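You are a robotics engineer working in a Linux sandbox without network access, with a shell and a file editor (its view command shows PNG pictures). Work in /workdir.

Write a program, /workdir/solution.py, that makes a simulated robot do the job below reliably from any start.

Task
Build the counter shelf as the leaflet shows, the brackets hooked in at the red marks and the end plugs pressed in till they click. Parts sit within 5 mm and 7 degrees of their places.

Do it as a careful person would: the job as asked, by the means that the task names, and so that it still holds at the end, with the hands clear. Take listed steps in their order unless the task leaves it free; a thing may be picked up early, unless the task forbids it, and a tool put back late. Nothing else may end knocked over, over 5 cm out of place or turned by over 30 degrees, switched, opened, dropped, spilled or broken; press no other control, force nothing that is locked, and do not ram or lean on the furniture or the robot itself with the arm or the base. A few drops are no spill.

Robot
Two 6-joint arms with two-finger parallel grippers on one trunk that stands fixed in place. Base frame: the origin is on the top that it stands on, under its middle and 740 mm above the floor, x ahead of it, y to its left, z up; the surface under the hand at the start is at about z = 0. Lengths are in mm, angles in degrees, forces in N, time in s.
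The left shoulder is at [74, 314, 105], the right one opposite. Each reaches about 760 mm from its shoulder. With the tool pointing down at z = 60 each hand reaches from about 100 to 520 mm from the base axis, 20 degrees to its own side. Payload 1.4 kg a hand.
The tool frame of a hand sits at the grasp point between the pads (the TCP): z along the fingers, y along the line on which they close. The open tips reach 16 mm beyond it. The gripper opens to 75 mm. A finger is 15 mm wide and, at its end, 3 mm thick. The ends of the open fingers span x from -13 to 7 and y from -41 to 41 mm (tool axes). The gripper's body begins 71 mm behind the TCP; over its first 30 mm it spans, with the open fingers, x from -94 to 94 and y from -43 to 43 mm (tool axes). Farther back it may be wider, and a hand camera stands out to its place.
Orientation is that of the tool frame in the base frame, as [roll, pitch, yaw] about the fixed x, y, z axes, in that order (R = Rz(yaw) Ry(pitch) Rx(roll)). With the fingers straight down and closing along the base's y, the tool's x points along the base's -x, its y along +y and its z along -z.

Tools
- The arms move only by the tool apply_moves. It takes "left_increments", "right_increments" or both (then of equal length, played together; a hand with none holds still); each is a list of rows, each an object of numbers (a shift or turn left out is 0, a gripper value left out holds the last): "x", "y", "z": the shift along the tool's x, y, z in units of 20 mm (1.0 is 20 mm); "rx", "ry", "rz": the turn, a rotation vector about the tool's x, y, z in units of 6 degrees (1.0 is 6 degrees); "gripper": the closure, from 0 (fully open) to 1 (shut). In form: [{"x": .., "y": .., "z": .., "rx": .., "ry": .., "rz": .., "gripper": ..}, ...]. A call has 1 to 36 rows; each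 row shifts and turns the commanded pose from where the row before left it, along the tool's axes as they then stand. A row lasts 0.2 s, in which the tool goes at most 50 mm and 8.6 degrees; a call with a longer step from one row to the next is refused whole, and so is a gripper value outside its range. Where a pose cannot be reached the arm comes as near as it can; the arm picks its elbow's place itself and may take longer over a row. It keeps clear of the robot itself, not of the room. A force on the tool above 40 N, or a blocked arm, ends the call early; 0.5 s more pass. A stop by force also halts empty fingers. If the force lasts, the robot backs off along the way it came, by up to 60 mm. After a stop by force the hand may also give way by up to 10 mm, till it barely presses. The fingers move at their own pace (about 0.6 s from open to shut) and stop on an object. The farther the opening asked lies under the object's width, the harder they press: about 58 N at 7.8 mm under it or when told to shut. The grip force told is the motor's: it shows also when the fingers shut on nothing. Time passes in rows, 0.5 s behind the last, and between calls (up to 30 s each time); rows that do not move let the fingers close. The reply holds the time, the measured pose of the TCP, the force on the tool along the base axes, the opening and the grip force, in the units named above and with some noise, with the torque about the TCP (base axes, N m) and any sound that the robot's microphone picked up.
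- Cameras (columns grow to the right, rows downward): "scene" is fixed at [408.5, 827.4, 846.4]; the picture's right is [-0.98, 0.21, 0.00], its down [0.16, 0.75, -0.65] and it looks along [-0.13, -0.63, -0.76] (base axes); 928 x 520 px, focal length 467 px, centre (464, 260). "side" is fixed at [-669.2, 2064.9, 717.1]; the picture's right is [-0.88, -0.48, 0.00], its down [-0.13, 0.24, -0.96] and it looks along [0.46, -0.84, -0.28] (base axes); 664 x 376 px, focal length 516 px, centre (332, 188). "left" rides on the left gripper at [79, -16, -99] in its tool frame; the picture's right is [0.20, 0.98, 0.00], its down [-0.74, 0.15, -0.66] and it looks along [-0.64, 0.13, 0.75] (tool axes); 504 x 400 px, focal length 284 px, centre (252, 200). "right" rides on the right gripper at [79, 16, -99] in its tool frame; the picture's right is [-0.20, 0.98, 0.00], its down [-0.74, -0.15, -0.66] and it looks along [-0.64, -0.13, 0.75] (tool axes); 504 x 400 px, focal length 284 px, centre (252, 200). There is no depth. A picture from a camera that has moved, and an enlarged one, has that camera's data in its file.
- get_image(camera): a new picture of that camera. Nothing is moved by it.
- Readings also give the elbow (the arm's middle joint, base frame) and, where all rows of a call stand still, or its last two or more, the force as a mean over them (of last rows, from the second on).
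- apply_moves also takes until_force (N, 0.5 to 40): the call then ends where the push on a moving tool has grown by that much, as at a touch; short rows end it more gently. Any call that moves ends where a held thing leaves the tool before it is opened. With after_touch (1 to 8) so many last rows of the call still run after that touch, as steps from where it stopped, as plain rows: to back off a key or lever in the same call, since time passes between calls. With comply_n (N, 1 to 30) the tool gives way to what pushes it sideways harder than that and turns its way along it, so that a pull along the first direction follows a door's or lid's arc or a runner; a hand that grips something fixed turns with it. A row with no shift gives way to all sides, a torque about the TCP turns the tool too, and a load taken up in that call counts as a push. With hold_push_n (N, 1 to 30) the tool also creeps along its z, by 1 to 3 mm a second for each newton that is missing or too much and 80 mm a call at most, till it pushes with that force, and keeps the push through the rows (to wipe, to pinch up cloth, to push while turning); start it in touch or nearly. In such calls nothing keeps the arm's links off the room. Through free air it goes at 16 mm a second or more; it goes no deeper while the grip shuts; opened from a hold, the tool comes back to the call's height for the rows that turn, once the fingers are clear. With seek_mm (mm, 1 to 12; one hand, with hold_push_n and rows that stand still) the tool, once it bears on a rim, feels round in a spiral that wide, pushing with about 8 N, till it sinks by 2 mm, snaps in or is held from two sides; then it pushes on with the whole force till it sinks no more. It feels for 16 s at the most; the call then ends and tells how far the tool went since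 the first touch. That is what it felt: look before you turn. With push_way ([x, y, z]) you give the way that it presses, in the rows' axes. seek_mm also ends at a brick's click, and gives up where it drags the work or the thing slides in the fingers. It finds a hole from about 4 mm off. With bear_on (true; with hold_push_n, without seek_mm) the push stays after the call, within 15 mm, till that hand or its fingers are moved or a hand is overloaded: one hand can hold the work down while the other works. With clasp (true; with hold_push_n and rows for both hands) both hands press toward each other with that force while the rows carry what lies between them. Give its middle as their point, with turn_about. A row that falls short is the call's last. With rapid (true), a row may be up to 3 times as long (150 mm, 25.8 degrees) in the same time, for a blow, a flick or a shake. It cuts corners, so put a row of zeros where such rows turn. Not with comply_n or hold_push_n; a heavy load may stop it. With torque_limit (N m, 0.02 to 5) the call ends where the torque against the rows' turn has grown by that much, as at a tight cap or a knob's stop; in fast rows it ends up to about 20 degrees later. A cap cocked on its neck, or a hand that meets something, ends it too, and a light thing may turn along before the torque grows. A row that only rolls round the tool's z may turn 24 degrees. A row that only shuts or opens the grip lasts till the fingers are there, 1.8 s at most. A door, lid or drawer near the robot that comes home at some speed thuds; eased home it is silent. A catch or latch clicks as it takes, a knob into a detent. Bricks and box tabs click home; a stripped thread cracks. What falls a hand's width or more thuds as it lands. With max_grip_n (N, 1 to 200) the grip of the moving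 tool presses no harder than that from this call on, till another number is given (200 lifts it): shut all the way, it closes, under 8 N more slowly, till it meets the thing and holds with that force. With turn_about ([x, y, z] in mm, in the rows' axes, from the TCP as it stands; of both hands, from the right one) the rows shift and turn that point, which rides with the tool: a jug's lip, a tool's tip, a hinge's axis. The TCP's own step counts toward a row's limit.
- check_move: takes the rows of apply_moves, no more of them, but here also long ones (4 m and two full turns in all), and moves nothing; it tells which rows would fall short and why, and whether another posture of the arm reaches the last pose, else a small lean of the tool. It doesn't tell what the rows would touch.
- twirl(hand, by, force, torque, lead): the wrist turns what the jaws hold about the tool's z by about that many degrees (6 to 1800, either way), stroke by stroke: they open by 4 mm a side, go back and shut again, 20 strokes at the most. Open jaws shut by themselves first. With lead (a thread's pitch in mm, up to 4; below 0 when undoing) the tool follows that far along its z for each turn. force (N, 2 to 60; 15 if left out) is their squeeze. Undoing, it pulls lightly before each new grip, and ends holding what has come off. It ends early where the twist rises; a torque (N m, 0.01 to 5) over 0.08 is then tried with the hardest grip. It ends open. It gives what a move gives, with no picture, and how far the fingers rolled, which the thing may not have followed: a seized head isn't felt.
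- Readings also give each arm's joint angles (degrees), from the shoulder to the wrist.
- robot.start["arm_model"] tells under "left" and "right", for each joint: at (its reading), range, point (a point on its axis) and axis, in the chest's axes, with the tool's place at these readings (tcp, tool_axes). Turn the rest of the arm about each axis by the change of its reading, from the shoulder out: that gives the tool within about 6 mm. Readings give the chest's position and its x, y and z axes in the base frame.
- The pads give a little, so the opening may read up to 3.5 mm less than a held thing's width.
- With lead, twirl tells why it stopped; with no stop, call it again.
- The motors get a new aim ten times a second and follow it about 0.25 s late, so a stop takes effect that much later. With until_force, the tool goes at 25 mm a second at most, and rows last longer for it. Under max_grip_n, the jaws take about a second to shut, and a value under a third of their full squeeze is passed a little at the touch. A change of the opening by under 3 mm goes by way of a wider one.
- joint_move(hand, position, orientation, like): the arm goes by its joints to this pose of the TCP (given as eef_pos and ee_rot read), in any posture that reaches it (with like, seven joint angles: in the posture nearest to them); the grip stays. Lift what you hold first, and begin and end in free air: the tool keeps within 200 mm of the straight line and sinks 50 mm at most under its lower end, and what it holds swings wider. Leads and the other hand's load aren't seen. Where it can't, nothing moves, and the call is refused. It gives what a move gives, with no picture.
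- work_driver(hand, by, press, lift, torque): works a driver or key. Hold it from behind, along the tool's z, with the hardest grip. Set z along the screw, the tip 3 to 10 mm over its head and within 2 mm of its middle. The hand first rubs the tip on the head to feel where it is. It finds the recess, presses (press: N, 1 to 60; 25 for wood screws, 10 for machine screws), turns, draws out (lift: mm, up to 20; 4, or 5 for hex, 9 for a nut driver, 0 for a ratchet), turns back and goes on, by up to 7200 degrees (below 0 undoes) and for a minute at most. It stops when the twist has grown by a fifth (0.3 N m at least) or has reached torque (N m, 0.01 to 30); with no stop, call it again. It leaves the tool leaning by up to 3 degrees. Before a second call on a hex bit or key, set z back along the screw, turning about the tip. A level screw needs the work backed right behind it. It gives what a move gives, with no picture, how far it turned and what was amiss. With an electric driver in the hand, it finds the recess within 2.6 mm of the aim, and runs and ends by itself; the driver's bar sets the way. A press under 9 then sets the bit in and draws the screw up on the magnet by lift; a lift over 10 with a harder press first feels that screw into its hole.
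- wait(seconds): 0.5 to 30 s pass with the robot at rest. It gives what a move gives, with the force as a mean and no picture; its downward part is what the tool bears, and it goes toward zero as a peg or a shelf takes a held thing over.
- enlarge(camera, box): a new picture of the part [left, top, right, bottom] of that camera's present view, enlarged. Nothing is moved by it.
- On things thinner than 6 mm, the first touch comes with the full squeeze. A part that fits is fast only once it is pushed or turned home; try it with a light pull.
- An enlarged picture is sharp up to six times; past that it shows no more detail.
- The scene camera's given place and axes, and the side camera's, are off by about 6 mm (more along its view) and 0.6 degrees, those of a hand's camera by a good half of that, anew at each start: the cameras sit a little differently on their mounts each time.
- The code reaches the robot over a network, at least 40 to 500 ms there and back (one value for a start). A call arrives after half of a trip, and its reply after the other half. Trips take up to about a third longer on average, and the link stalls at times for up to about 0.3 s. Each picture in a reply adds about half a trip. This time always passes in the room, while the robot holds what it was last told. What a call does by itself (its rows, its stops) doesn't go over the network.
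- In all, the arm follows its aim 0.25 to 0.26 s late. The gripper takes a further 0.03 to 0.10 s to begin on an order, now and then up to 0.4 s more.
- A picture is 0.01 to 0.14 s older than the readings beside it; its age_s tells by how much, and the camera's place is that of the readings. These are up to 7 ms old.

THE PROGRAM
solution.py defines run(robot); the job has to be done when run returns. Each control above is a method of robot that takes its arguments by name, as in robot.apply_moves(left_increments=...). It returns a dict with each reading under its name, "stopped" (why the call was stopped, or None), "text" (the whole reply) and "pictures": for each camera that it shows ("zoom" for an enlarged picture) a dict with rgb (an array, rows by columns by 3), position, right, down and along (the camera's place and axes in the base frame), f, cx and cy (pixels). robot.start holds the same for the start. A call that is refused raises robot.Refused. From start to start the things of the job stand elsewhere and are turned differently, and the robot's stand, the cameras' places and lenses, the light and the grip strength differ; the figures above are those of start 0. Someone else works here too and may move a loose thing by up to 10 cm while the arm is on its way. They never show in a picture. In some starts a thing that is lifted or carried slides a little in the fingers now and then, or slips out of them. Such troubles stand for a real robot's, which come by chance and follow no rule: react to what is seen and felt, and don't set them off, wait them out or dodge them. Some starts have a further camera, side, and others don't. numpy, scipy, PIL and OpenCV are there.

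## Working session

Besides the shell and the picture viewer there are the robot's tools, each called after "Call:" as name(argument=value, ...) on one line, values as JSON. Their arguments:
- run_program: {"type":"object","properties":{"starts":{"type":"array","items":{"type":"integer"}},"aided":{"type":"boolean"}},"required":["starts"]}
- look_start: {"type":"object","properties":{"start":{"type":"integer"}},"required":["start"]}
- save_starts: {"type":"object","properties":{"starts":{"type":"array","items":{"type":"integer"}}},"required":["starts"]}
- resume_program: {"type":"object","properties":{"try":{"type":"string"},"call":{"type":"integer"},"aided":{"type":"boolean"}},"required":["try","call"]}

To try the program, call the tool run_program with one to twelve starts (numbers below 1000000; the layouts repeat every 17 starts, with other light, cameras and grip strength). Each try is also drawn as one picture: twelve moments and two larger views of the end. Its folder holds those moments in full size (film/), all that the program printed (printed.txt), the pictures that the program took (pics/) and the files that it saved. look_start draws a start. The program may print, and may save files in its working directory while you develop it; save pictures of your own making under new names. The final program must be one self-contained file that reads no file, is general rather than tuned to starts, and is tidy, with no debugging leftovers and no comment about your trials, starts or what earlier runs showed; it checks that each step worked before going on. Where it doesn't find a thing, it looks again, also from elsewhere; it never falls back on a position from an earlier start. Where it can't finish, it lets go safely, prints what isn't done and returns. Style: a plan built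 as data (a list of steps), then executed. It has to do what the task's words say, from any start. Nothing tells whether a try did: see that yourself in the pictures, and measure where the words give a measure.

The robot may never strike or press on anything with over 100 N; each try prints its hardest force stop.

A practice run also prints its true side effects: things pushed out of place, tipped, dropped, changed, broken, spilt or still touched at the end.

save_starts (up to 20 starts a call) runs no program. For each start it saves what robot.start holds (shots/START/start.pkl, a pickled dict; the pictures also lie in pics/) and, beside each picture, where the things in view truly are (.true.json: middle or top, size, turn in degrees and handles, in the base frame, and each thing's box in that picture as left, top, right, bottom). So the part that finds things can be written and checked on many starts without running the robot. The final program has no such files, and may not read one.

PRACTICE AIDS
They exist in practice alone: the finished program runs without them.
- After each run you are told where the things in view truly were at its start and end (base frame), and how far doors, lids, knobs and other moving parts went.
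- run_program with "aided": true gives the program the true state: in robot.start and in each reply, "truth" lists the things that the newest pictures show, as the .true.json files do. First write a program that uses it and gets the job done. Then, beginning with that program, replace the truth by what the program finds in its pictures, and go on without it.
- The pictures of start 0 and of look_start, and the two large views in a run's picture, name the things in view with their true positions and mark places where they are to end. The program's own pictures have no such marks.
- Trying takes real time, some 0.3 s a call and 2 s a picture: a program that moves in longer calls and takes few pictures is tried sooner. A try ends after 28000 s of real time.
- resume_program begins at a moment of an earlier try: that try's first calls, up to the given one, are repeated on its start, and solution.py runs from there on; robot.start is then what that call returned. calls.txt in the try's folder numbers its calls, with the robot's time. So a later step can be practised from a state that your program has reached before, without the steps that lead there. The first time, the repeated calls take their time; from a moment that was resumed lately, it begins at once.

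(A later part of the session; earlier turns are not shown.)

```bash
cd /workdir && cat src/i_skills.py src/j_plinth.py src/k_plan.py
```

```text
# ---------------------------------------------------------------------------
# Handling the parts
# ---------------------------------------------------------------------------

def note(*words):
    pass


def park(arm):
    if arm.sweep(arm.q, arm.rest) > 40:
        arm.go(arm.rest)


def approach(arm, T):
    """Moves coarsely to near a pose; the other arm makes way if it must."""
    goal = arm.posture(arm.stand_off(T))
    if not arm.other.shut and arm.room(goal, solids(arm.other.bodies), load=arm.load(), enough=70)[0] < 65:
        park(arm.other)
        goal = arm.posture(arm.stand_off(T))
    try:
        arm.go(goal)
    except Failed:
        if arm.other.shut or arm.other.sweep(arm.other.q, arm.other.rest) < 40:
            raise
        park(arm.other)
        arm.go(goal)


def reach_for(arm, part, grasp):
    """Brings the open fingers round a part, by sight."""
    world = arm.world
    arm.set_gap(grasp.width + SPARE)
    approach(arm, part.pose @ grasp.pose @ shift(z=-BACK))
    world.unsettle(part, 2)
    for attempt in range(3):
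        if part not in world.look(arm, [part]):
            raise Lost(part)
        miss = difference(part.pose @ grasp.pose @ shift(z=8 - BACK), arm.hand.pose)
        note("pre", miss)
        if attempt and norm(miss[:3]) < 5:
            break
        arm.hover(part.pose @ grasp.pose @ shift(z=8 - BACK), pace=4)
    for attempt in range(3):
        miss = arm.hover(part.pose @ grasp.pose)
        note("at", miss)
        if norm(miss[:3]) < 2.2 + 0.5 * attempt:
            break


def shut_on(arm, part, grasp):
    if grasp.rough:
        arm.set_gap(grasp.width + 8)
        arm.glide(shift(z=-2) @ part.pose @ grasp.pose, push=(0, 0, -1), strength=2, fade=6)
    arm.set_gap(0)
    note("gap", arm.gap, grasp.width)
    if not -4 - 3 * grasp.rough < arm.gap - grasp.width < 2.5 + 8 * grasp.rough:
        arm.set_gap(grasp.width + SPARE)
        let_go(arm)
        raise Lost(part)


def grip(arm, part, grasp):
    """Takes hold of a part. It then lies flat between the pads, about where it was."""
    belief = arm.world.belief
    shut_on(arm, part, grasp)
    off = inv(part.pose @ grasp.pose) @ arm.hand.pose
    belief.attach(part, arm.hand)
    part.local = inv(grasp.pose @ shift(off[0, 3], 0, off[2, 3]) @ turn(y=rotvec(off)[1]))
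    belief.loosen(part, (3, 2, 3, 6, 4, 5) if grasp.rough else (1.5, 0.2, 1.5, 0.3, 1.5, 0.3), arm.hand.pose, keep=0)
    arm.held, arm.rough = part, bool(grasp.rough)


def let_go(arm):
    arm.held = None
    if arm.shut:
        arm.set_gap(arm.gap + SPARE)
    note("back", arm.glide(arm.hand.pose @ shift(z=-BACK), pace=4, strength=2, fade=4))


def check_hold(arm):
    """Sees how the part lies in the fingers now."""
    if arm.empty():
        raise Lost(arm.held)
    arm.world.unsettle(arm.held, 3)
    before = arm.held.local
    arm.world.look(arm, [arm.held])
    note("slid", difference(inv(before), inv(arm.held.local)))


def pick(arm, part, grasp):
    reach_for(arm, part, grasp)
    grip(arm, part, grasp)
    note("lift", arm.glide(shift(z=LIFT) @ arm.hand.pose, pace=4, strength=2.2, fade=4))
    check_hold(arm)


def put_down(arm, T):
    part, belief = arm.held, arm.world.belief
    approach(arm, shift(z=15) @ T @ inv(part.local))
    check_hold(arm)
    arm.hover(shift(z=10) @ T @ inv(part.local))
    note("down", arm.glide(shift(z=-2) @ T @ inv(part.local), push=(0, 0, -1), pace=2))
    belief.attach(part, None)
    part.pose = shift(*part.pose[:2, 3] - T[:2, 3]) @ T
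    belief.loosen(part, (3, 3, 0.5, 0.5, 0.5, 3), upright_axes(part), keep=0)
    let_go(arm)
    arm.world.look(arm, [part])


def hand_over(leg, part):
    taker, giver = leg.arm, leg.arm.other
    approach(giver, leg.at @ inv(part.local))
    check_hold(giver)
    note("offer", giver.hover(leg.at @ inv(part.local), pace=5, fade=6))
    reach_for(taker, part, leg.grasp)
    grip(taker, part, leg.grasp)
    giver.held = None
    taker.world.play({arm: arm.aim(arm.q)[None] for arm in (taker, giver)}, rapid=True)
    let_go(giver)
    check_hold(taker)
    park(giver)


def take(leg, part):
    """Does one leg of a journey. Gives whether the part then lies in the hand as planned."""
    note("leg", leg.arm.name, leg.grasp.pose[:3, 3], leg.grasp.pose[:3, 2], leg.grasp.pose[:3, 0], leg.grasp.width, leg.grasp.firmness)
    if leg.rests:
        put_down(leg.arm.world.holder(part), leg.at)
    if leg.at is not None and not leg.rests:
        hand_over(leg, part)
    elif not leg.arm.held:
        pick(leg.arm, part, leg.grasp)
    off = difference(inv(part.local), leg.grasp.pose)
    return norm(off[:3]) < 5 and norm(off[3:]) < 4


def site(step, supports):
    """Where a step's part belongs, from the parts that bear it."""
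    T = supports[0].pose
    if len(supports) == 2:
        U = supports[1].pose
        up = T[:3, 2] + U[:3, 2]
        along = unit(U[:3, 3] - T[:3, 3])
        T = frame((T[:3, 3] + U[:3, 3]) / 2, up - (up @ along) * along, np.cross(up, along))
    return T @ shift(*step.offset)


class Fitting:
    """Puts the part in a hand into its place, watched by all cameras that see it."""

    def __init__(self, arm, step, supports, place):
        self.arm, self.world, self.part, self.step, self.supports = arm, arm.world, arm.held, step, supports
        self.spec, self.turn = PARTS[step.kind], turn(z=180 * ((inv(site(step, supports)) @ place)[0, 0] < 0))
        self.eyes = [arm, arm.world]

    def goal(self, stage):
        return site(self.step, self.supports) @ self.turn @ shift(*self.spec.way[stage][0]) if stage is not None \
            else site(self.step, self.supports) @ self.turn

    def tool(self, stage):
        return self.goal(stage) @ inv(self.part.local)

    def miss(self, stage):
        """How far the key points are from a stage of the way, along the part's axes."""
        return abs(apply(inv(self.goal(stage)) @ self.part.pose, self.spec.keys) - self.spec.keys).max(0)

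    def spots(self):
        return apply(self.goal(None), self.step.spots)

    def look(self):
        bodies = [self.part, *self.supports]
        return [b for eye in self.eyes for b in self.world.look(eye, bodies, self.spots())]

    def doubt(self):
        """How unsure the key points are, each against the nearest part that is to bear it."""
        keys = self.spec.keys
        nearest = np.argmin([norm(apply(self.part.pose, keys) - b.middle) for b in self.supports], 0)
        return np.max([self.world.belief.spreads(self.part, self.supports[k], keys[nearest == k]) for k in set(nearest)], 0)

    def call_watcher(self):
        """Brings the other hand's camera to where it sees most."""
        arm, watcher, world = self.arm, self.arm.other, self.world
        ghosts = [b for k in range(len(self.spec.way)) for b in arm.ghost(arm.posture(self.tool(k)))] if arm.held else []
        ghosts += arm.ghost(arm.posture(self.tool(None) @ shift(z=-BACK)), 75) if arm.held else []
        if world.send_to(watcher, world.vantages(watcher, self.spots(), [self.part, *self.supports], ghosts)):
            self.eyes = [watcher, arm, world]
        note("watcher", watcher in self.eyes)

    def line_up(self, offset):
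        for attempt in range(7):
            self.arm.hover(self.goal(0) @ shift(*offset) @ inv(self.part.local), fade=10 if attempt < 3 else 16)
            if attempt < 2 or attempt % 2:
                self.look()
            miss = abs(apply(inv(self.goal(0) @ shift(*offset)) @ self.part.pose, self.spec.keys) - self.spec.keys).max(0)
            note("miss", miss, "doubt", self.doubt())
            if (miss < np.array(self.spec.slack) * (1 + 0.1 * attempt)).all():
                return

    def back_out(self, stage):
        for back in range(stage - 1, -1, -1):
            self.arm.glide(self.tool(back), pace=2, strength=2.3, fade=5)

    def push_in(self):
        """Follows the way. Where it is held up, it comes back out and gives False."""
        for stage, (_, push, near) in list(enumerate(self.spec.way))[1:]:
            self.arm.glide(self.tool(stage), push=self.goal(None)[:3, :3] @ push, pace=2, strength=2.3, fade=7)
            self.world.unsettle(self.part, 1)
            self.look()
            note("stage", stage, self.miss(stage), self.arm.force)
            if self.miss(stage).max() > near and not self.world.clicked:
                self.back_out(stage)
                return False
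        return True

    def release(self):
        """Lets go, and gives whether the part stays in its place."""
        world, part = self.world, self.part
        world.belief.attach(part, self.supports[0].chain()[0 if len(self.supports) == 1 else -1])
        part.pose = blend(part.pose, self.goal(None), 0.5)
        let_go(self.arm)
        for again in (False, True):
            if again:
                self.call_watcher()
            world.belief.loosen(part, (1 + again, (1 + again) * 60 / (40 + part.shape.radius)), keep=0)
            seen = self.look()
            note("final", self.miss(None), difference(part.pose, self.goal(None)), part in seen)
            if part in seen and self.miss(None).max() < 4.8:
                return True
        world.belief.attach(part, None)
        if part not in seen:
            raise Lost(part)
        return False

    def press(self):
        """Presses on the part's top with shut fingers, ever harder till it has clicked."""
        arm, world, up = self.arm, self.world, self.goal(None)[:3, 2]
        arm.set_gap(0)
        arm.shut = False
        tip = min(grid((-6, 6), 0, 15), key=lambda point: arm.hand.pose[:3, :3] @ point @ up)
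        T = shift(*apply(self.part.pose, (0, 0, 14)) - apply(arm.hand.pose, tip)) @ arm.hand.pose
        arm.hover(shift(*9 * up) @ T)
        arm.glide(shift(*-2 * up) @ T, push=-2 * up, pace=2, strength=2, fade=4)
        q, sideways = arm.q, np.zeros(3)
        for force in (6, 10, 14, 18, 22, 26):
            if force < 15 or not world.clicked:
                world.play({arm: np.linspace(joints(arm.command), arm.aim(q, -force * up - sideways) + arm.bias, 5)[1:]}, rapid=True)
                sideways += 0.5 * ((arm.force @ up) * up - arm.force)
                note("press", force, arm.force, world.clicked)
        world.play({arm: np.linspace(joints(arm.command), arm.aim(q), 8)[1:]}, rapid=True)
        arm.glide(shift(*9 * up) @ T @ shift(z=-20), pace=4, strength=2, fade=4)
        return world.clicked

    def run(self):
        arm, world, part = self.arm, self.world, self.part
        world.clicked = False
        approach(arm, self.tool(0))
        check_hold(arm)
        for attempt in range(5):
            for body in self.supports + [part] * (attempt > 0):
                world.unsettle(body, 0.7 + min(attempt, 2))
            self.look()
            note("first", self.miss(0), "doubt", self.doubt())
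            if attempt or (self.doubt() > 0.4 * np.array(self.spec.slack)).any():
                self.call_watcher()
                self.look()
            self.line_up(RANDOM.standard_normal(3) * np.minimum(self.spec.slack, 1.5) * 0.25 * max(0, attempt - 1))
            if self.push_in():
                grasp = Grasp(inv(part.local), arm.gap + 0.5, 1, False)
                if self.release():
                    return
                reach_for(arm, part, grasp)
                grip(arm, part, grasp)
                self.back_out(len(self.spec.way))
        raise Failed(f"the {self.step.name} doesn't go in")
# ---------------------------------------------------------------------------
# The plinth: both hands carry it by its sockets to where the arms can build on it
# ---------------------------------------------------------------------------

def level(x, y, z, yaw):
    return shift(x, y, z) @ turn(z=yaw)


class Carriage:
    """Plans on a lattice of the plinth's places (x, y, z, yaw), and carries it."""

    AXES = (np.arange(140, 331, 6), np.arange(-192, 229, 12), np.array([0, 30, 50, 74]), np.arange(-180, 180, 7.5))

    def __init__(self, world, plinth):
        self.world, self.plinth, self.places = world, plinth, grid(*self.AXES)
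        self.holds = some(grasps("plinth"), grasps("plinth").pose[:, 2, 2] < -0.8)
        self.room = self.clearances().ravel()
        nodes = np.arange(len(self.places)).reshape([len(axis) for axis in self.AXES])
        toll = 1 + (self.places[:, 2] / 35) ** 3 + 0.2 * np.maximum(0, 14 - self.room) ** 2 + 300 * np.maximum(0, 4 - self.room)
        raised = nodes[:, :, 1:]
        steps = [(raised[:-1], raised[1:], 6), (raised[:, :-1], raised[:, 1:], 12), (nodes[:, :, :-1], raised, 20),
                 (raised, np.roll(raised, 1, 3), 20)]
        a, b, length = np.hstack([[a.ravel(), b.ravel(), np.full(a.size, length)] for a, b, length in steps])
        self.graph = coo_matrix((length * (toll[a] + toll[b]), (a, b)), shape=(nodes.size, nodes.size)).tocsr()
        self.goal = (self.strain(self.places) + 12 * np.maximum(0, 10 - self.room)).argmin()

    def clearances(self):
        """How far the plinth stays from other things, all over the lattice."""
        xs, ys, zs, yaws = self.AXES
        others = [self.world.room, *(b for b in self.world.things if b is not self.plinth), *(arm.links[0] for arm in self.world.arms)]
        cells = grid(range(-60, 541, 3), range(-405, 442, 3), 0, 1).astype(np.float32)
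        underside = grid(np.linspace(-170, 170, 24), np.linspace(-85, 85, 12), 0)
        pieces = [p for p in solids(others).astype(np.float32) if (p @ cells[::23].T).max(0).min() < 60]
        room = np.empty([len(axis) for axis in self.AXES], np.float32)
        for k, z in enumerate(zs):
            cells[:, 2] = z + 1
            distance = functools.reduce(np.minimum, ((planes @ cells.T).max(0) for planes in pieces))
            for j, yaw in enumerate(yaws):
                u, v = ((grid(xs, ys)[:, None] + apply(turn(z=yaw), underside)[:, :2] + (61.5, 406.5)) // 3).astype(int).T
                room[:, :, k, j] = distance.reshape(201, -1)[u, v].min(0).reshape(len(xs), -1)
        return room

    def now(self):
        return np.r_[self.plinth.pose[:2, 3], 0, heading(self.plinth.pose)]

    def strain(self, places):
        """How far places are from the one that suits the arms best: facing the robot, well ahead, near its middle."""
        trays = np.mean([b.middle for b in self.world.things if "tray" in b.name], 0)
        x, y, z, yaw = np.transpose(places)
        return abs(x - min(trays[0] - 63, 325)) + 0.25 * abs(y - trays[1] + np.clip(trays[1], -45, 45)) + 3 * abs(wrap(yaw + 90)) + 99 * z

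    def path(self, nodes):
        """The plinth's poses from where it stands along nodes of the lattice, smoothed."""
        places = np.vstack([self.now(), self.now() + (0, 0, 25, 0), self.places[nodes[1:]]])
        places[:, 3] = np.unwrap(places[:, 3], period=360)
        places = np.repeat(places, 2, 0)
        for _ in range(3):
            places[1:-1] = (places[:-2] + places[1:-1] + places[2:]) / 3
        return np.array([level(*p) for p in places])

    def pairs(self, poses):
        """For the left hand's holds against the right one's: how well the two serve in all these poses."""
        left, right = arms = self.world.arms
        holds, stations = self.holds, [(T, 0, 0) for T in poses[1:-1]] + grip_stations(poses[0]) + grip_stations(poses[-1]) * (len(poses) > 1)
        easy = [ease(arm, holds, stations, self.world.blockers(arm, [self.plinth, *arm.other.bodies])) for arm in arms]
        value = np.outer(*easy) * (np.outer(holds.pose[:, 0, 3], holds.pose[:, 0, 3]) < 0)
        for T in poses:
            p, q = (arm.posture(T @ holds.pose) for arm in arms)
            for j in np.nonzero(value.any(0))[0]:
                i, ghost = np.nonzero(value[:, j])[0], right.ghost(q[j], 55)
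                value[i, j] *= left.apart(p[i], ghost, 55) > 15
        return value

    def stops(self):
        """Places where the hands can change sockets: {node: (carries still needed from there, pairs of holds)}."""
        places, found = self.places, {self.goal: (0, self.pairs([level(*self.places[self.goal])]))}
        nodes = np.nonzero((places[:, 2] == 0) & (self.room > 4) & (places[:, 3] % 15 == 0) & (self.to_turn(places) > 25))[0]
        nodes = nodes[np.argsort(0.03 * abs(places[nodes, 1]) - np.minimum(self.room[nodes], 11))]
        nodes = nodes[np.unique(np.c_[places[nodes, 3], (places[nodes, 1] + 45) // 90], axis=0, return_index=True)[1]]
        for node in sorted(nodes, key=lambda n: self.to_turn(places[n])):
            if self.to_turn(places[node]) < self.to_turn(self.now()) - 20:
                pairs = self.pairs([level(*places[node])])
                further = [n for k, (n, other) in found.items() if (pairs * other).any() and abs(wrap(places[k, 3] - places[node, 3])) < 110]
                found[node] = (1 + min(further, default=9), pairs)
        return found

    def to_turn(self, places):
        return abs(wrap(places[..., 3] - self.places[self.goal, 3]))

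    def plan(self):
        """The next carry, as a path and a grasp for each arm: to the goal, or else to a stop on the way round."""
        start, here = self.now(), self.pairs([self.plinth.pose])
        away = self.places - start
        turned = abs(wrap(away[:, 3]))
        costs, previous = dijkstra(self.graph, False, norm(np.c_[away[:, :3], 3 * turned]).argmin(), True)

        def ends():
            yield self.goal
            yield from sorted((node for node, (count, pairs) in self.stops.items() if count < 9 and (here * pairs).any()
                               and 0 < self.to_turn(self.places[node]) < self.to_turn(start) - 15),
                              key=lambda node: costs[node] + 2500 * self.stops[node][0] + 150 * max(0, 11 - self.room[node]))

        for end in (node for node in ends() if turned[node] < 120):
            nodes = [end]
            while previous[nodes[0]] >= 0:
                nodes.insert(0, previous[nodes[0]])
            path = self.path(nodes)
            value = self.pairs(path[np.linspace(0, len(path) - 1, 4 + len(path) // 8).astype(int)])
            if value.any():
                return path, {arm: some(self.holds, k) for arm, k in zip(self.world.arms, np.unravel_index(best_of(3 * value.ravel(), 1)[0], value.shape))}
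        raise Failed("no way to carry the plinth")

    def stands_well(self):
        return self.strain(self.now()) < self.strain(self.places[self.goal]) + 22

    def carry(self, path, holds):
        world, plinth = self.world, self.plinth
        for arm, grasp in holds.items():
            reach_for(arm, plinth, grasp)
            shut_on(arm, plinth, grasp)
        for arm in holds:
            arm.carrying = np.array([0, 0, PARTS["plinth"].weight / 2])
        try:
            world.play({arm: arm.led([arm.aim(q, arm.carrying) for q in arm.posture(path[path[:, 2, 3] > 14] @ grasp.pose)]) for arm, grasp in holds.items()})
            for height in (16, 16, -2):
                goals = {arm: shift(z=height) @ path[-1] @ grasp.pose for arm, grasp in holds.items()}
                world.play({arm: arm.line(T, -arm.carrying * (height < 0), strength=2, fade=6) for arm, T in goals.items()}, rapid=True)
                for arm, T in goals.items():
                    note("carry", difference(arm.hand.pose, T), arm.force)
                    arm.learn(T, 0.7 * (height > 0))
        finally:
            for arm in holds:
                arm.carrying = np.zeros(3)
            now, own = np.array([(complex(*arm.hand.pose[:2, 3]), complex(*grasp.pose[:2, 3])) for arm, grasp in holds.items()]).T
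            angle = np.angle((now[0] - now[1]) / (own[0] - own[1]))
            middle = now.mean() - own.mean() * np.exp(1j * angle)
            plinth.pose = level(middle.real, middle.imag, 0, np.degrees(angle))
            world.belief.loosen(plinth, (4, 4, 1, 0.3, 0.3, 1.5), upright_axes(plinth), keep=0)
        for arm in holds:
            let_go(arm)
        for arm in holds:
            world.look(arm, [plinth])
        for arm in holds:
            park(arm)


def set_plinth(world, plinth):
    carriage = Carriage(world, plinth)
    for _ in range(6):
        note("plinth", carriage.now(), "goal", carriage.places[carriage.goal])
        if carriage.stands_well():
            return
        path, holds = carriage.plan()
        note("carry to", path[-1][:2, 3], heading(path[-1]), "z", path[:, 2, 3].max(), *[(g.pose[0, 3].round().item(), g.pose[:3, 2].round(1).tolist(), g.width.item()) for g in holds.values()])
        carriage.carry(path, holds)
    raise Failed("the plinth doesn't stand right")
# ---------------------------------------------------------------------------
# The plan
# ---------------------------------------------------------------------------

# on: the steps whose parts bear this one; offset: its place from them; spots: what to watch, from its place
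Step = collections.namedtuple("Step", "name kind on offset spots")
FOOT, HOOKS, ENDS, PEGS, STEM = grid(0, 0, 56), grid(0, -5, -15), grid((-120, 120), -10, 5), grid((-PEG_X, PEG_X), 0, 4), grid(0, 0, 5)
PLAN = [
    Step("left upright", "upright", ["plinth"], (-SOCKET_X, SOCKET_Y, PLINTH_TOP), FOOT),
    Step("right upright", "upright", ["plinth"], (SOCKET_X, SOCKET_Y, PLINTH_TOP), FOOT),
    Step("lower left bracket", "bracket", ["left upright"], (0, -10, 102), HOOKS),
    Step("lower right bracket", "bracket", ["right upright"], (0, -10, 102), HOOKS),
    Step("lower board", "board", ["lower left bracket", "lower right bracket"], (0, -50, 0), ENDS),
    Step("lower rail", "rail", ["lower board"], (0, HOLE_Y, BOARD), PEGS),
    Step("upper left bracket", "bracket", ["left upright"], (0, -10, 230), HOOKS),
    Step("upper right bracket", "bracket", ["right upright"], (0, -10, 230), HOOKS),
    Step("upper board", "board", ["upper left bracket", "upper right bracket"], (0, -50, 0), ENDS),
    Step("upper rail", "rail", ["upper board"], (0, HOLE_Y, BOARD), PEGS),
    Step("left plug", "plug", ["left upright"], (0, 0, 280), STEM),
    Step("right plug", "plug", ["right upright"], (0, 0, 280), STEM),
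]


def choose(world, step, place, built):
    """The loose part that is best brought to a place, and its journey."""
    parts = [b for b in world.things if b.name == step.kind and b not in built.values()]
    parts = [b for b in parts if world.holder(b)] or sorted(parts, key=lambda b: norm(b.middle - place[:3, 3]))
    best = (0,)
    for part in parts:
        if best[0] < 12.4:
            merit, legs, turned = Journey(world, part, place).best()
            note(part.middle, merit, [leg.arm.name for leg in legs or []])
            best = max(best, (merit, part, legs, turned), key=lambda b: b[0])
    if best[0] <= 0:
        raise Failed(f"no way to bring a {step.kind} there")
    return best[1:]


def recover(world):
    """Brings empty hands out of the way."""
    for arm in world.arms:
        if arm.held and arm.empty():
            world.belief.attach(arm.held, None)
            arm.held = None
        with contextlib.suppress(Failed):
            if arm.shut and not arm.held:
                let_go(arm)
        with contextlib.suppress(Failed):
            if not arm.held:
                park(arm)


def do_step(world, step, built):
    supports = [built[name] for name in step.on]
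    part, legs, place = choose(world, step, site(step, supports), built)
    if all(take(leg, part) for leg in legs):
        fitting = Fitting(legs[-1].arm, step, supports, place)
        fitting.run()
        built[step.name] = part
        if step.kind == "plug" and not any(fitting.press() for _ in range(3)):
            print(f"The {step.name} is in, but no click was heard.")
        for arm in (legs[-1].arm.other, legs[-1].arm):
            park(arm)
```

```bash
cd /workdir && cat dev/h.py dev/fake.py dev/off.py dev/build.py dev/lib.py dev/ed.py dev/lg.sh dev/tr.py dev/mont.py
```

```text
# dev harness: builds prog from src, logs to log.txt, saves overlays and checkpoints
import os
os.environ['OMP_NUM_THREADS']='1'
import sys,json,pickle,time,glob,traceback,types
prog=types.ModuleType('prog');sys.modules['prog']=prog
for _f in sorted(glob.glob('/workdir/src/[a-y]_*.py')): exec(compile(open(_f).read(),_f,'exec'),prog.__dict__)
globals().update({k:v for k,v in prog.__dict__.items() if not k.startswith('__')})
cv2.setNumThreads(1)
_l=open('/workdir/dev/lib.py').read();exec(_l[_l.index('np.set_print'):])
START=int(os.getcwd().split('start')[-1]) if 'start' in os.getcwd() else 0
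LOG=open('log.txt','a',buffering=1);TXT=open('text.txt','a',buffering=1);TRU=open('truth.txt','a',buffering=1);ST=dict(calls=0,clock=0,pic=0,cpu=time.process_time())
def fmt(w):
    if isinstance(w,(float,np.floating)): return f'{w:.2f}'
    if isinstance(w,np.ndarray): return '['+' '.join(f'{v:.1f}' for v in w.ravel())+']'
    return str(w)
def note(*w): print(f"{ST['clock']:5.0f} c{ST['calls']}",*map(fmt,w),file=LOG)
prog.note=note
class Proxy:
    def __init__(s,r): s.r=r;s.start=r.start;s.Refused=r.Refused;s.last=r.start
    def __getattr__(s,n):
        def f(**k):
            ST['calls']+=1;r=getattr(s.r,n)(**k);ST['clock']=r.get('clock',ST['clock']);s.last=r
            print(ST['calls'],n,r['text'].replace('\n',' | '),file=TXT)
            if 'out of reach' in r['text'] or (n=='check_move' and 'short' in r['text'] and not globals().get('re')): note('REACH',n,[l[:200] for l in r['text'].split('\n') if 'reach' in l or 'short' in l])
            if 'truth' in r: print(ST['calls'],json.dumps([(t['name'],t.get('centre'),t.get('yaw'),t.get('tilt')) for t in r['truth']]),file=TRU)
            if r.get('stopped'): note('STOPPED',n,r['stopped'])
            for ln in r['text'].split('\n'):
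                if any(w in ln.lower() for w in('click','thud','sound','crack')): note('SOUND',ln[:150])
            return r
        return f
_fit=Belief.fit;SEEN=[]
def fit(self,view,bodies,*a,**k):
    o=_fit(self,view,bodies,*a,**k);SEEN.extend(o);return o
Belief.fit=fit
def overlay(view,outl,tag=''):
    ST['pic']+=1;im=draw(view,outl);os.makedirs('o',exist_ok=True)
    cv2.imwrite(f"o/{ST['pic']:03}r.jpg",view.rgb[:,:,::-1].astype(np.uint8),[1,96]);pickle.dump(dict(f=view.f,c=view.centre,C=view.camera.pose,b=[(o.body.name,o.body.pose) for o in outl]),open(f"o/{ST['pic']:03}.pkl",'wb'))
    cv2.putText(im,f"{ST['pic']} {view.camera.name} {tag}",(4,14),0,.5,(255,255,0),1);cv2.imwrite(f"o/{ST['pic']:03}.jpg",im[:,:,::-1],[1,90])
_dig=World.digest
def digest(self,eye,view,wanted=(),*a,**k):
    SEEN.clear();t=time.process_time();seen=_dig(self,eye,view,wanted,*a,**k);overlay(view,SEEN)
    note(f"  pic{ST['pic']}",view.camera.name,f'{time.process_time()-t:.1f}s',' '.join(f"{'*' if o.body in wanted else ''}{o.body.name[:3]}{support([o]):.1f}" for o in SEEN),*['MISS '+b.name for b in wanted if b not in seen])
    return seen
World.digest=digest
_play=World.play;REC=[]
def play(self,aims,**k):
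    try: _play(self,aims,**k)
    finally:
        for a,x in aims.items():
            REC.append((ST['calls'],a.name,a.held and a.held.name,bool(k.get('rapid')),x[-1],a.motors,a.force,a.held and a.held.local))
            note('    mv',a.name[0],len(x),'lag',a.motors-x[-1],'F',a.force)
World.play=play
NAMED={**{('S',k):v for k,v in SHAPES.items()},**{('F',k):v for k,v in FINGERS.items()},('P',0):PALM};IDS={id(v):k for k,v in NAMED.items()}
def save(name,*state):
    class P(pickle.Pickler):
        def persistent_id(s,o): return ('R',0) if isinstance(o,Proxy) else IDS.get(id(o))
    P(open(f'ck_{name}.pkl','wb')).dump((dict(ST),state));note('CHECKPOINT',name,'cpu',time.process_time()-ST['cpu'])
def restore(path,robot):
    class U(pickle.Unpickler):
        def persistent_load(s,k): return robot if k==('R',0) else NAMED[k]
    st,state=U(open(path,'rb')).load();st.pop('cpu');ST.update(st);return state
def truth_world(robot):
    W=World(robot)
    for b in truth_bodies(json.load(open(f'/workdir/shots/truth{START%17}.json'))): W.add(b.name,b.pose,(1.5,1.5,.5,.3,.3,.6) if b.name in FIXTURES else (2,2,.7,1,1,1.5))
    c=np.mean([b.middle for b in W.things if 'tray' in b.name],0)
    if not any(b.name=='leaflet' for b in W.things): W.add('leaflet',shift(c[0]+130,c[1])@turn(z=-90),(1,1))
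    return W
def run(robot):
    try: main(Proxy(robot))
    except Exception: note(traceback.format_exc())
    pickle.dump(REC,open('rec.pkl','wb'));note('END cpu',time.process_time()-ST['cpu'])
def add_truth(W,robot):
    for b in truth_bodies(json.load(open(f'/workdir/shots/truth{START%17}.json'))): W.add(b.name,b.pose,(1.5,1.5,.5,.3,.3,.6) if b.name in FIXTURES else (2,2,.7,1,1,1.5))
    c=np.mean([b.middle for b in W.things if 'tray' in b.name],0);W.furnish(c[0]+250)
    if not any(b.name=='leaflet' for b in W.things): W.add('leaflet',shift(c[0]+130,c[1])@turn(z=-90),(1,1))
def steps(W,built,robot,plan):
    for step in plan:
        if any(n not in built for n in step.on) or step.name in built: continue
        save(PLAN.index(step),W,built)
        for attempt in range(4):
            note('=====',step.name,attempt)
            try: do_step(W,step,built)
            except Failed as e:
                note('FAILED',repr(e),[f.name for f in traceback.extract_tb(e.__traceback__)][1:]);recover(W)
                if isinstance(e,Lost):
                    part=e.args[0];r=robot.get_image(camera='scene');tb=[b for b in truth_bodies(r.get('truth',[])) if b.name==part.name and all(norm(b.middle-o.middle)>12 for o in W.things if o is not part and o.name==part.name)]
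                    note('LOST',part.name,part.middle,[b.middle.round() for b in tb])
                    if tb and not W.holder(part): part.pose=min(tb,key=lambda b:norm(b.middle-part.middle)).pose;W.belief.loosen(part,(3,3),keep=0)
            if step.name in built: break
        if any(a.held for a in W.arms): note('GIVE UP');break
import numpy as np,pickle,os,sys
sys.path.insert(0,'/workdir/dev');import kin
from scipy.spatial.transform import Rotation as Ro
class Fake:
    class Refused(Exception): pass
    def __init__(s,n):
        s.start=pickle.load(open(f'/workdir/shots/{n}/start.pkl','rb'));s.T={h:kin.reading(s.start,h) for h in kin.SIDE};s.t=0;s.gap={h:75. for h in kin.SIDE}
    def reply(s,**k):
        r=dict(s.start,stopped=None,text='',clock=s.t)
        for h,T in s.T.items():
            r[h+'_eef_pos']=T[:3,3].tolist();r[h+'_ee_rot']=Ro.from_matrix(T[:3,:3]).as_euler('xyz',degrees=True).tolist();r[h+'_joint angles']=kin.qlike(h,kin.ik(h,T));r[h+'_finger_gap']=s.gap[h]
        r.update(k);return r
    def apply_moves(s,**k):
        n=0
        for h in s.T:
            for row in k.get(h+'_increments',[]):
                p=np.array([row.get(c,0) for c in 'xyz'])*20;v=np.array([row.get('r'+c,0) for c in 'xyz'])*6;m=3 if k.get('rapid') else 1
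                assert np.linalg.norm(p)<50*m and np.linalg.norm(v)<8.6*m,(p,v)
                s.T[h]=s.T[h]@kin.pose(kin.rot(v),p)
                if 'gripper' in row: s.gap[h]=75*(1-row['gripper']) if row['gripper']<1 else s.w
            n=max(n,len(k.get(h+'_increments',[])))
        assert 0<n<=36
        s.t+=.2*n+.7;return s.reply()
    def check_move(s,**k): return dict(text='',stopped=None)
    def joint_move(s,**k): return s.reply()
    def get_image(s,camera): s.t+=.5;return s.reply()
    def enlarge(s,camera,box): s.t+=.5;return dict(pictures={'zoom':s.start['pictures'][camera]},stopped=None,text='')
if __name__=='__main__':
    n=int(sys.argv[1]);os.makedirs(f'/tmp/start{n}',exist_ok=True);os.chdir(f'/tmp/start{n}')
    g={};exec(open('/workdir/solution.py').read(),g);R=Fake(n);P=g['prog']
    P.World.digest=lambda s,e,v,wanted=(),**k:list(wanted);P.World.find_fingers=lambda s,a:True;P.Fitting.miss=lambda s,k:np.zeros(3);P.Fitting.press=(lambda f:lambda s:f(s) or True)(P.Fitting.press)
    def so(arm,part,grasp,f=P.shut_on): R.w=float(grasp.width);f(arm,part,grasp)
    P.shut_on=so;P.View.__init__=lambda s,p,c:(P.Lens.__init__(s,p,c),setattr(s,'rgb',np.zeros((2,2,3))))[0]
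    if os.path.exists('log.txt'): open('log.txt','w')
    g['run'](R);print('time',R.t)
# offline: exec this, then W,built=ck('024_start7',0)
import os;os.makedirs('/tmp/off',exist_ok=True);os.chdir('/tmp/off')
exec(open('/workdir/dev/h.py').read())
sys.path.insert(0,'/workdir/dev');from fake import Fake
def ck(run,k):
    R=Fake(int(run.split('start')[1])%17);W,built=restore(f'/workdir/runs/{run}/ck_{k}.pkl',Proxy(R))
    for a in W.arms: R.T[a.name]=a.shoulder@a.command;R.gap[a.name]=a.gap
    return W,built
def setq(a,q):
    a.linkage.angles=q-a.linkage.errors;a.linkage.displace(a.linkage.errors,0)
def hold(W,a,part,G,gap):
    part.parent=a.hand;part.local=inv(G);a.held=part;a.gap=gap;a.shut=True
    for f,s in zip(a.fingers,(-1,1)): f.local=shift(y=s*gap/2)
def blind(W):
    P=prog;R=W.robot.r
    P.World.digest=lambda s,e,v,wanted=(),**k:list(wanted);P.Fitting.miss=lambda s,k:np.zeros(3)
    def so(arm,part,grasp,f=P.shut_on): R.w=float(grasp.width);f(arm,part,grasp)
    P.shut_on=so;P.View.__init__=lambda s,p,c:(P.Lens.__init__(s,p,c),setattr(s,'rgb',np.zeros((2,2,3))))[0]
def quiet(on=False): prog.note=(lambda *a:print(*map(fmt,a))) if on else (lambda *a:None)
import glob
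def text(): return ''.join(open(f).read().rstrip('\n')+'\n\n\n' for f in sorted(glob.glob('/workdir/src/[a-y]_*.py'))).rstrip('\n')+'\n'
if __name__=='__main__': open('/workdir/dev/prog.py','w').write(text())
import glob,json,sys,time,pickle,os
for _f in sorted(glob.glob('/workdir/src/[a-y]_*.py')): exec(compile(open(_f).read(),_f,'exec'))
np.set_printoptions(precision=2,suppress=True,linewidth=170)
def load(f):
    p=json.load(open(f[:-4]+'.json'));p={k:np.array(v) for k,v in p.items()};p['rgb']=cv2.imread(f)[:,:,::-1].copy();return p
def draw(view,outlines,s=1,gam=0.7):
    im=(255*(view.rgb/255)**gam).astype(np.uint8)
    if s!=1: im=cv2.resize(im,None,fx=s,fy=s,interpolation=cv2.INTER_CUBIC)
    for o in outlines:
        if o.view is not view or not len(o.point): continue
        px=o.lines()[1];sure=o.match(0)[3] if o.found is not None else np.zeros(len(px))
        for p,k in zip(px,sure):
            cv2.circle(im,tuple(np.round(((p+.5)*s-.5)*16).astype(int).tolist()),16,(0,255,255) if k>.5 else (255,0,255),-1,cv2.LINE_AA,4)
    return im
def sheet(ims,cols=2,out='/workdir/v/m.png',scale=1):
    w=max(i.shape[1] for i in ims);h=max(i.shape[0] for i in ims)
    ims=[np.pad(i,((0,h-i.shape[0]),(0,w-i.shape[1]),(0,0))) for i in ims]
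    while len(ims)%cols: ims.append(ims[0]*0)
    M=np.vstack([np.hstack(ims[i:i+cols]) for i in range(0,len(ims),cols)])
    if scale!=1: M=cv2.resize(M,None,fx=scale,fy=scale,interpolation=cv2.INTER_AREA)
    cv2.imwrite(out,M[:,:,::-1])
def wire(im,p,shape,T,col=(255,255,0),s=1,C=None):
    C=camera_pose(p) if C is None else C
    P=apply(inv(C)@T,shape.point);ok=P[:,2]>20;uv=(P[ok,:2]/P[ok,2:]*p['f']+[p['cx'],p['cy']])*s-.5
    uv=uv.round().astype(int);uv=uv[(uv>=0).all(1)&(uv[:,0]<im.shape[1])&(uv[:,1]<im.shape[0])];im[uv[:,1],uv[:,0]]=col
def qread(r,h):
    a=r[h+'_joint angles']; s=1 if h=='left' else -1
    return np.array([-s*a[0],a[1],a[3],a[4],s*(a[5]-90),-s*a[6]])
def bright(rgb,s=1,gam=.7):
    im=(255*(np.asarray(rgb)/255)**gam).astype(np.uint8)
    return cv2.resize(im,None,fx=s,fy=s,interpolation=cv2.INTER_CUBIC) if s!=1 else im
def truth_bodies(truth):
    out=[]
    for t in truth:
        k=t['name'].split()[-1]
        if k=='tray': k='left tray' if t['centre'][1]>0 else 'right tray'
        if k not in SHAPES: continue
        R=turn(z=t['yaw']);tilt=t['tilt']
        if k=='upright': R=R@turn(x=-90)
        elif k=='board': R=R@turn(x=-90)
        elif k=='rail' and tilt>45: R=R@turn(x=90)
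        elif k=='bracket' and tilt>45: R=turn(z=t['yaw']-90+27.2)@turn(y=90)
        elif k=='bracket': R=R@turn(x=tilt)
        b=Body(k,SHAPES[k],shift(*t['centre'])@R@shift(*-SHAPES[k].centre));b.odd=(k=='bracket' and 0<tilt) or (k=='rail' and tilt>45)
        out.append(b)
    return out
def sub(p,*pairs):
    p='/workdir/src/'+p if '/' not in p else '/workdir/'+p;s=open(p).read()
    for a,b in zip(pairs[::2],pairs[1::2]):
        assert a in s,(p,a);s=s.replace(a,b)
    open(p,'w').write(s)
def between(p,a,b,new):
    p='/workdir/src/'+p if '/' not in p else '/workdir/'+p;s=open(p).read();i=s.index(a);j=s.index(b,i) if b else len(s)
    open(p,'w').write(s[:i]+new+s[j:])
#!/bin/bash
# lg.sh run [pattern-to-drop]
grep -v "^ *\(File\|\^\|~\)\|${2:-  pic\|  mv}" /workdir/runs/$1*/log.txt -h | cut -c1-${W:-200}
import sys,json
# tr.py run from to minz kinds...
r,a,b,z=sys.argv[1:5];last=None
for l in open(f'/workdir/runs/{r}/truth.txt'):
    n,j=l.split(' ',1)
    if int(a)<=int(n)<=int(b):
        v=[f"{t[0].split()[-1][:3]}({t[1][0]:.0f},{t[1][1]:.0f},{t[1][2]:.0f} {t[2]:.0f} t{t[3]})" for t in json.loads(j) if t[1] and any(k in t[0] for k in sys.argv[5:]) and t[1][2]>float(z)]
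        if v!=last and v: print(n,*v)
        last=v
import sys
from PIL import Image, ImageDraw
def mont(out,files,cols=3,rot=0,scale=1.0):
    ims=[Image.open(f).convert('RGB').rotate(rot,expand=True) for f in files]
    ims=[i.resize((int(i.width*scale),int(i.height*scale)),Image.LANCZOS) for i in ims]
    w=max(i.width for i in ims);h=max(i.height for i in ims)
    M=Image.new('RGB',(w*min(cols,len(ims)),h*((len(ims)+cols-1)//cols)))
    for k,(i,f) in enumerate(zip(ims,files)):
        ImageDraw.Draw(i).text((2,2),f.split('/')[-1],fill=(255,255,0))
        M.paste(i,((k%cols)*w,(k//cols)*h))
    M.save(out)
if __name__=='__main__':
    mont('/workdir/v/m.png',sys.argv[4:],int(sys.argv[1]),int(sys.argv[2]),float(sys.argv[3]))
```

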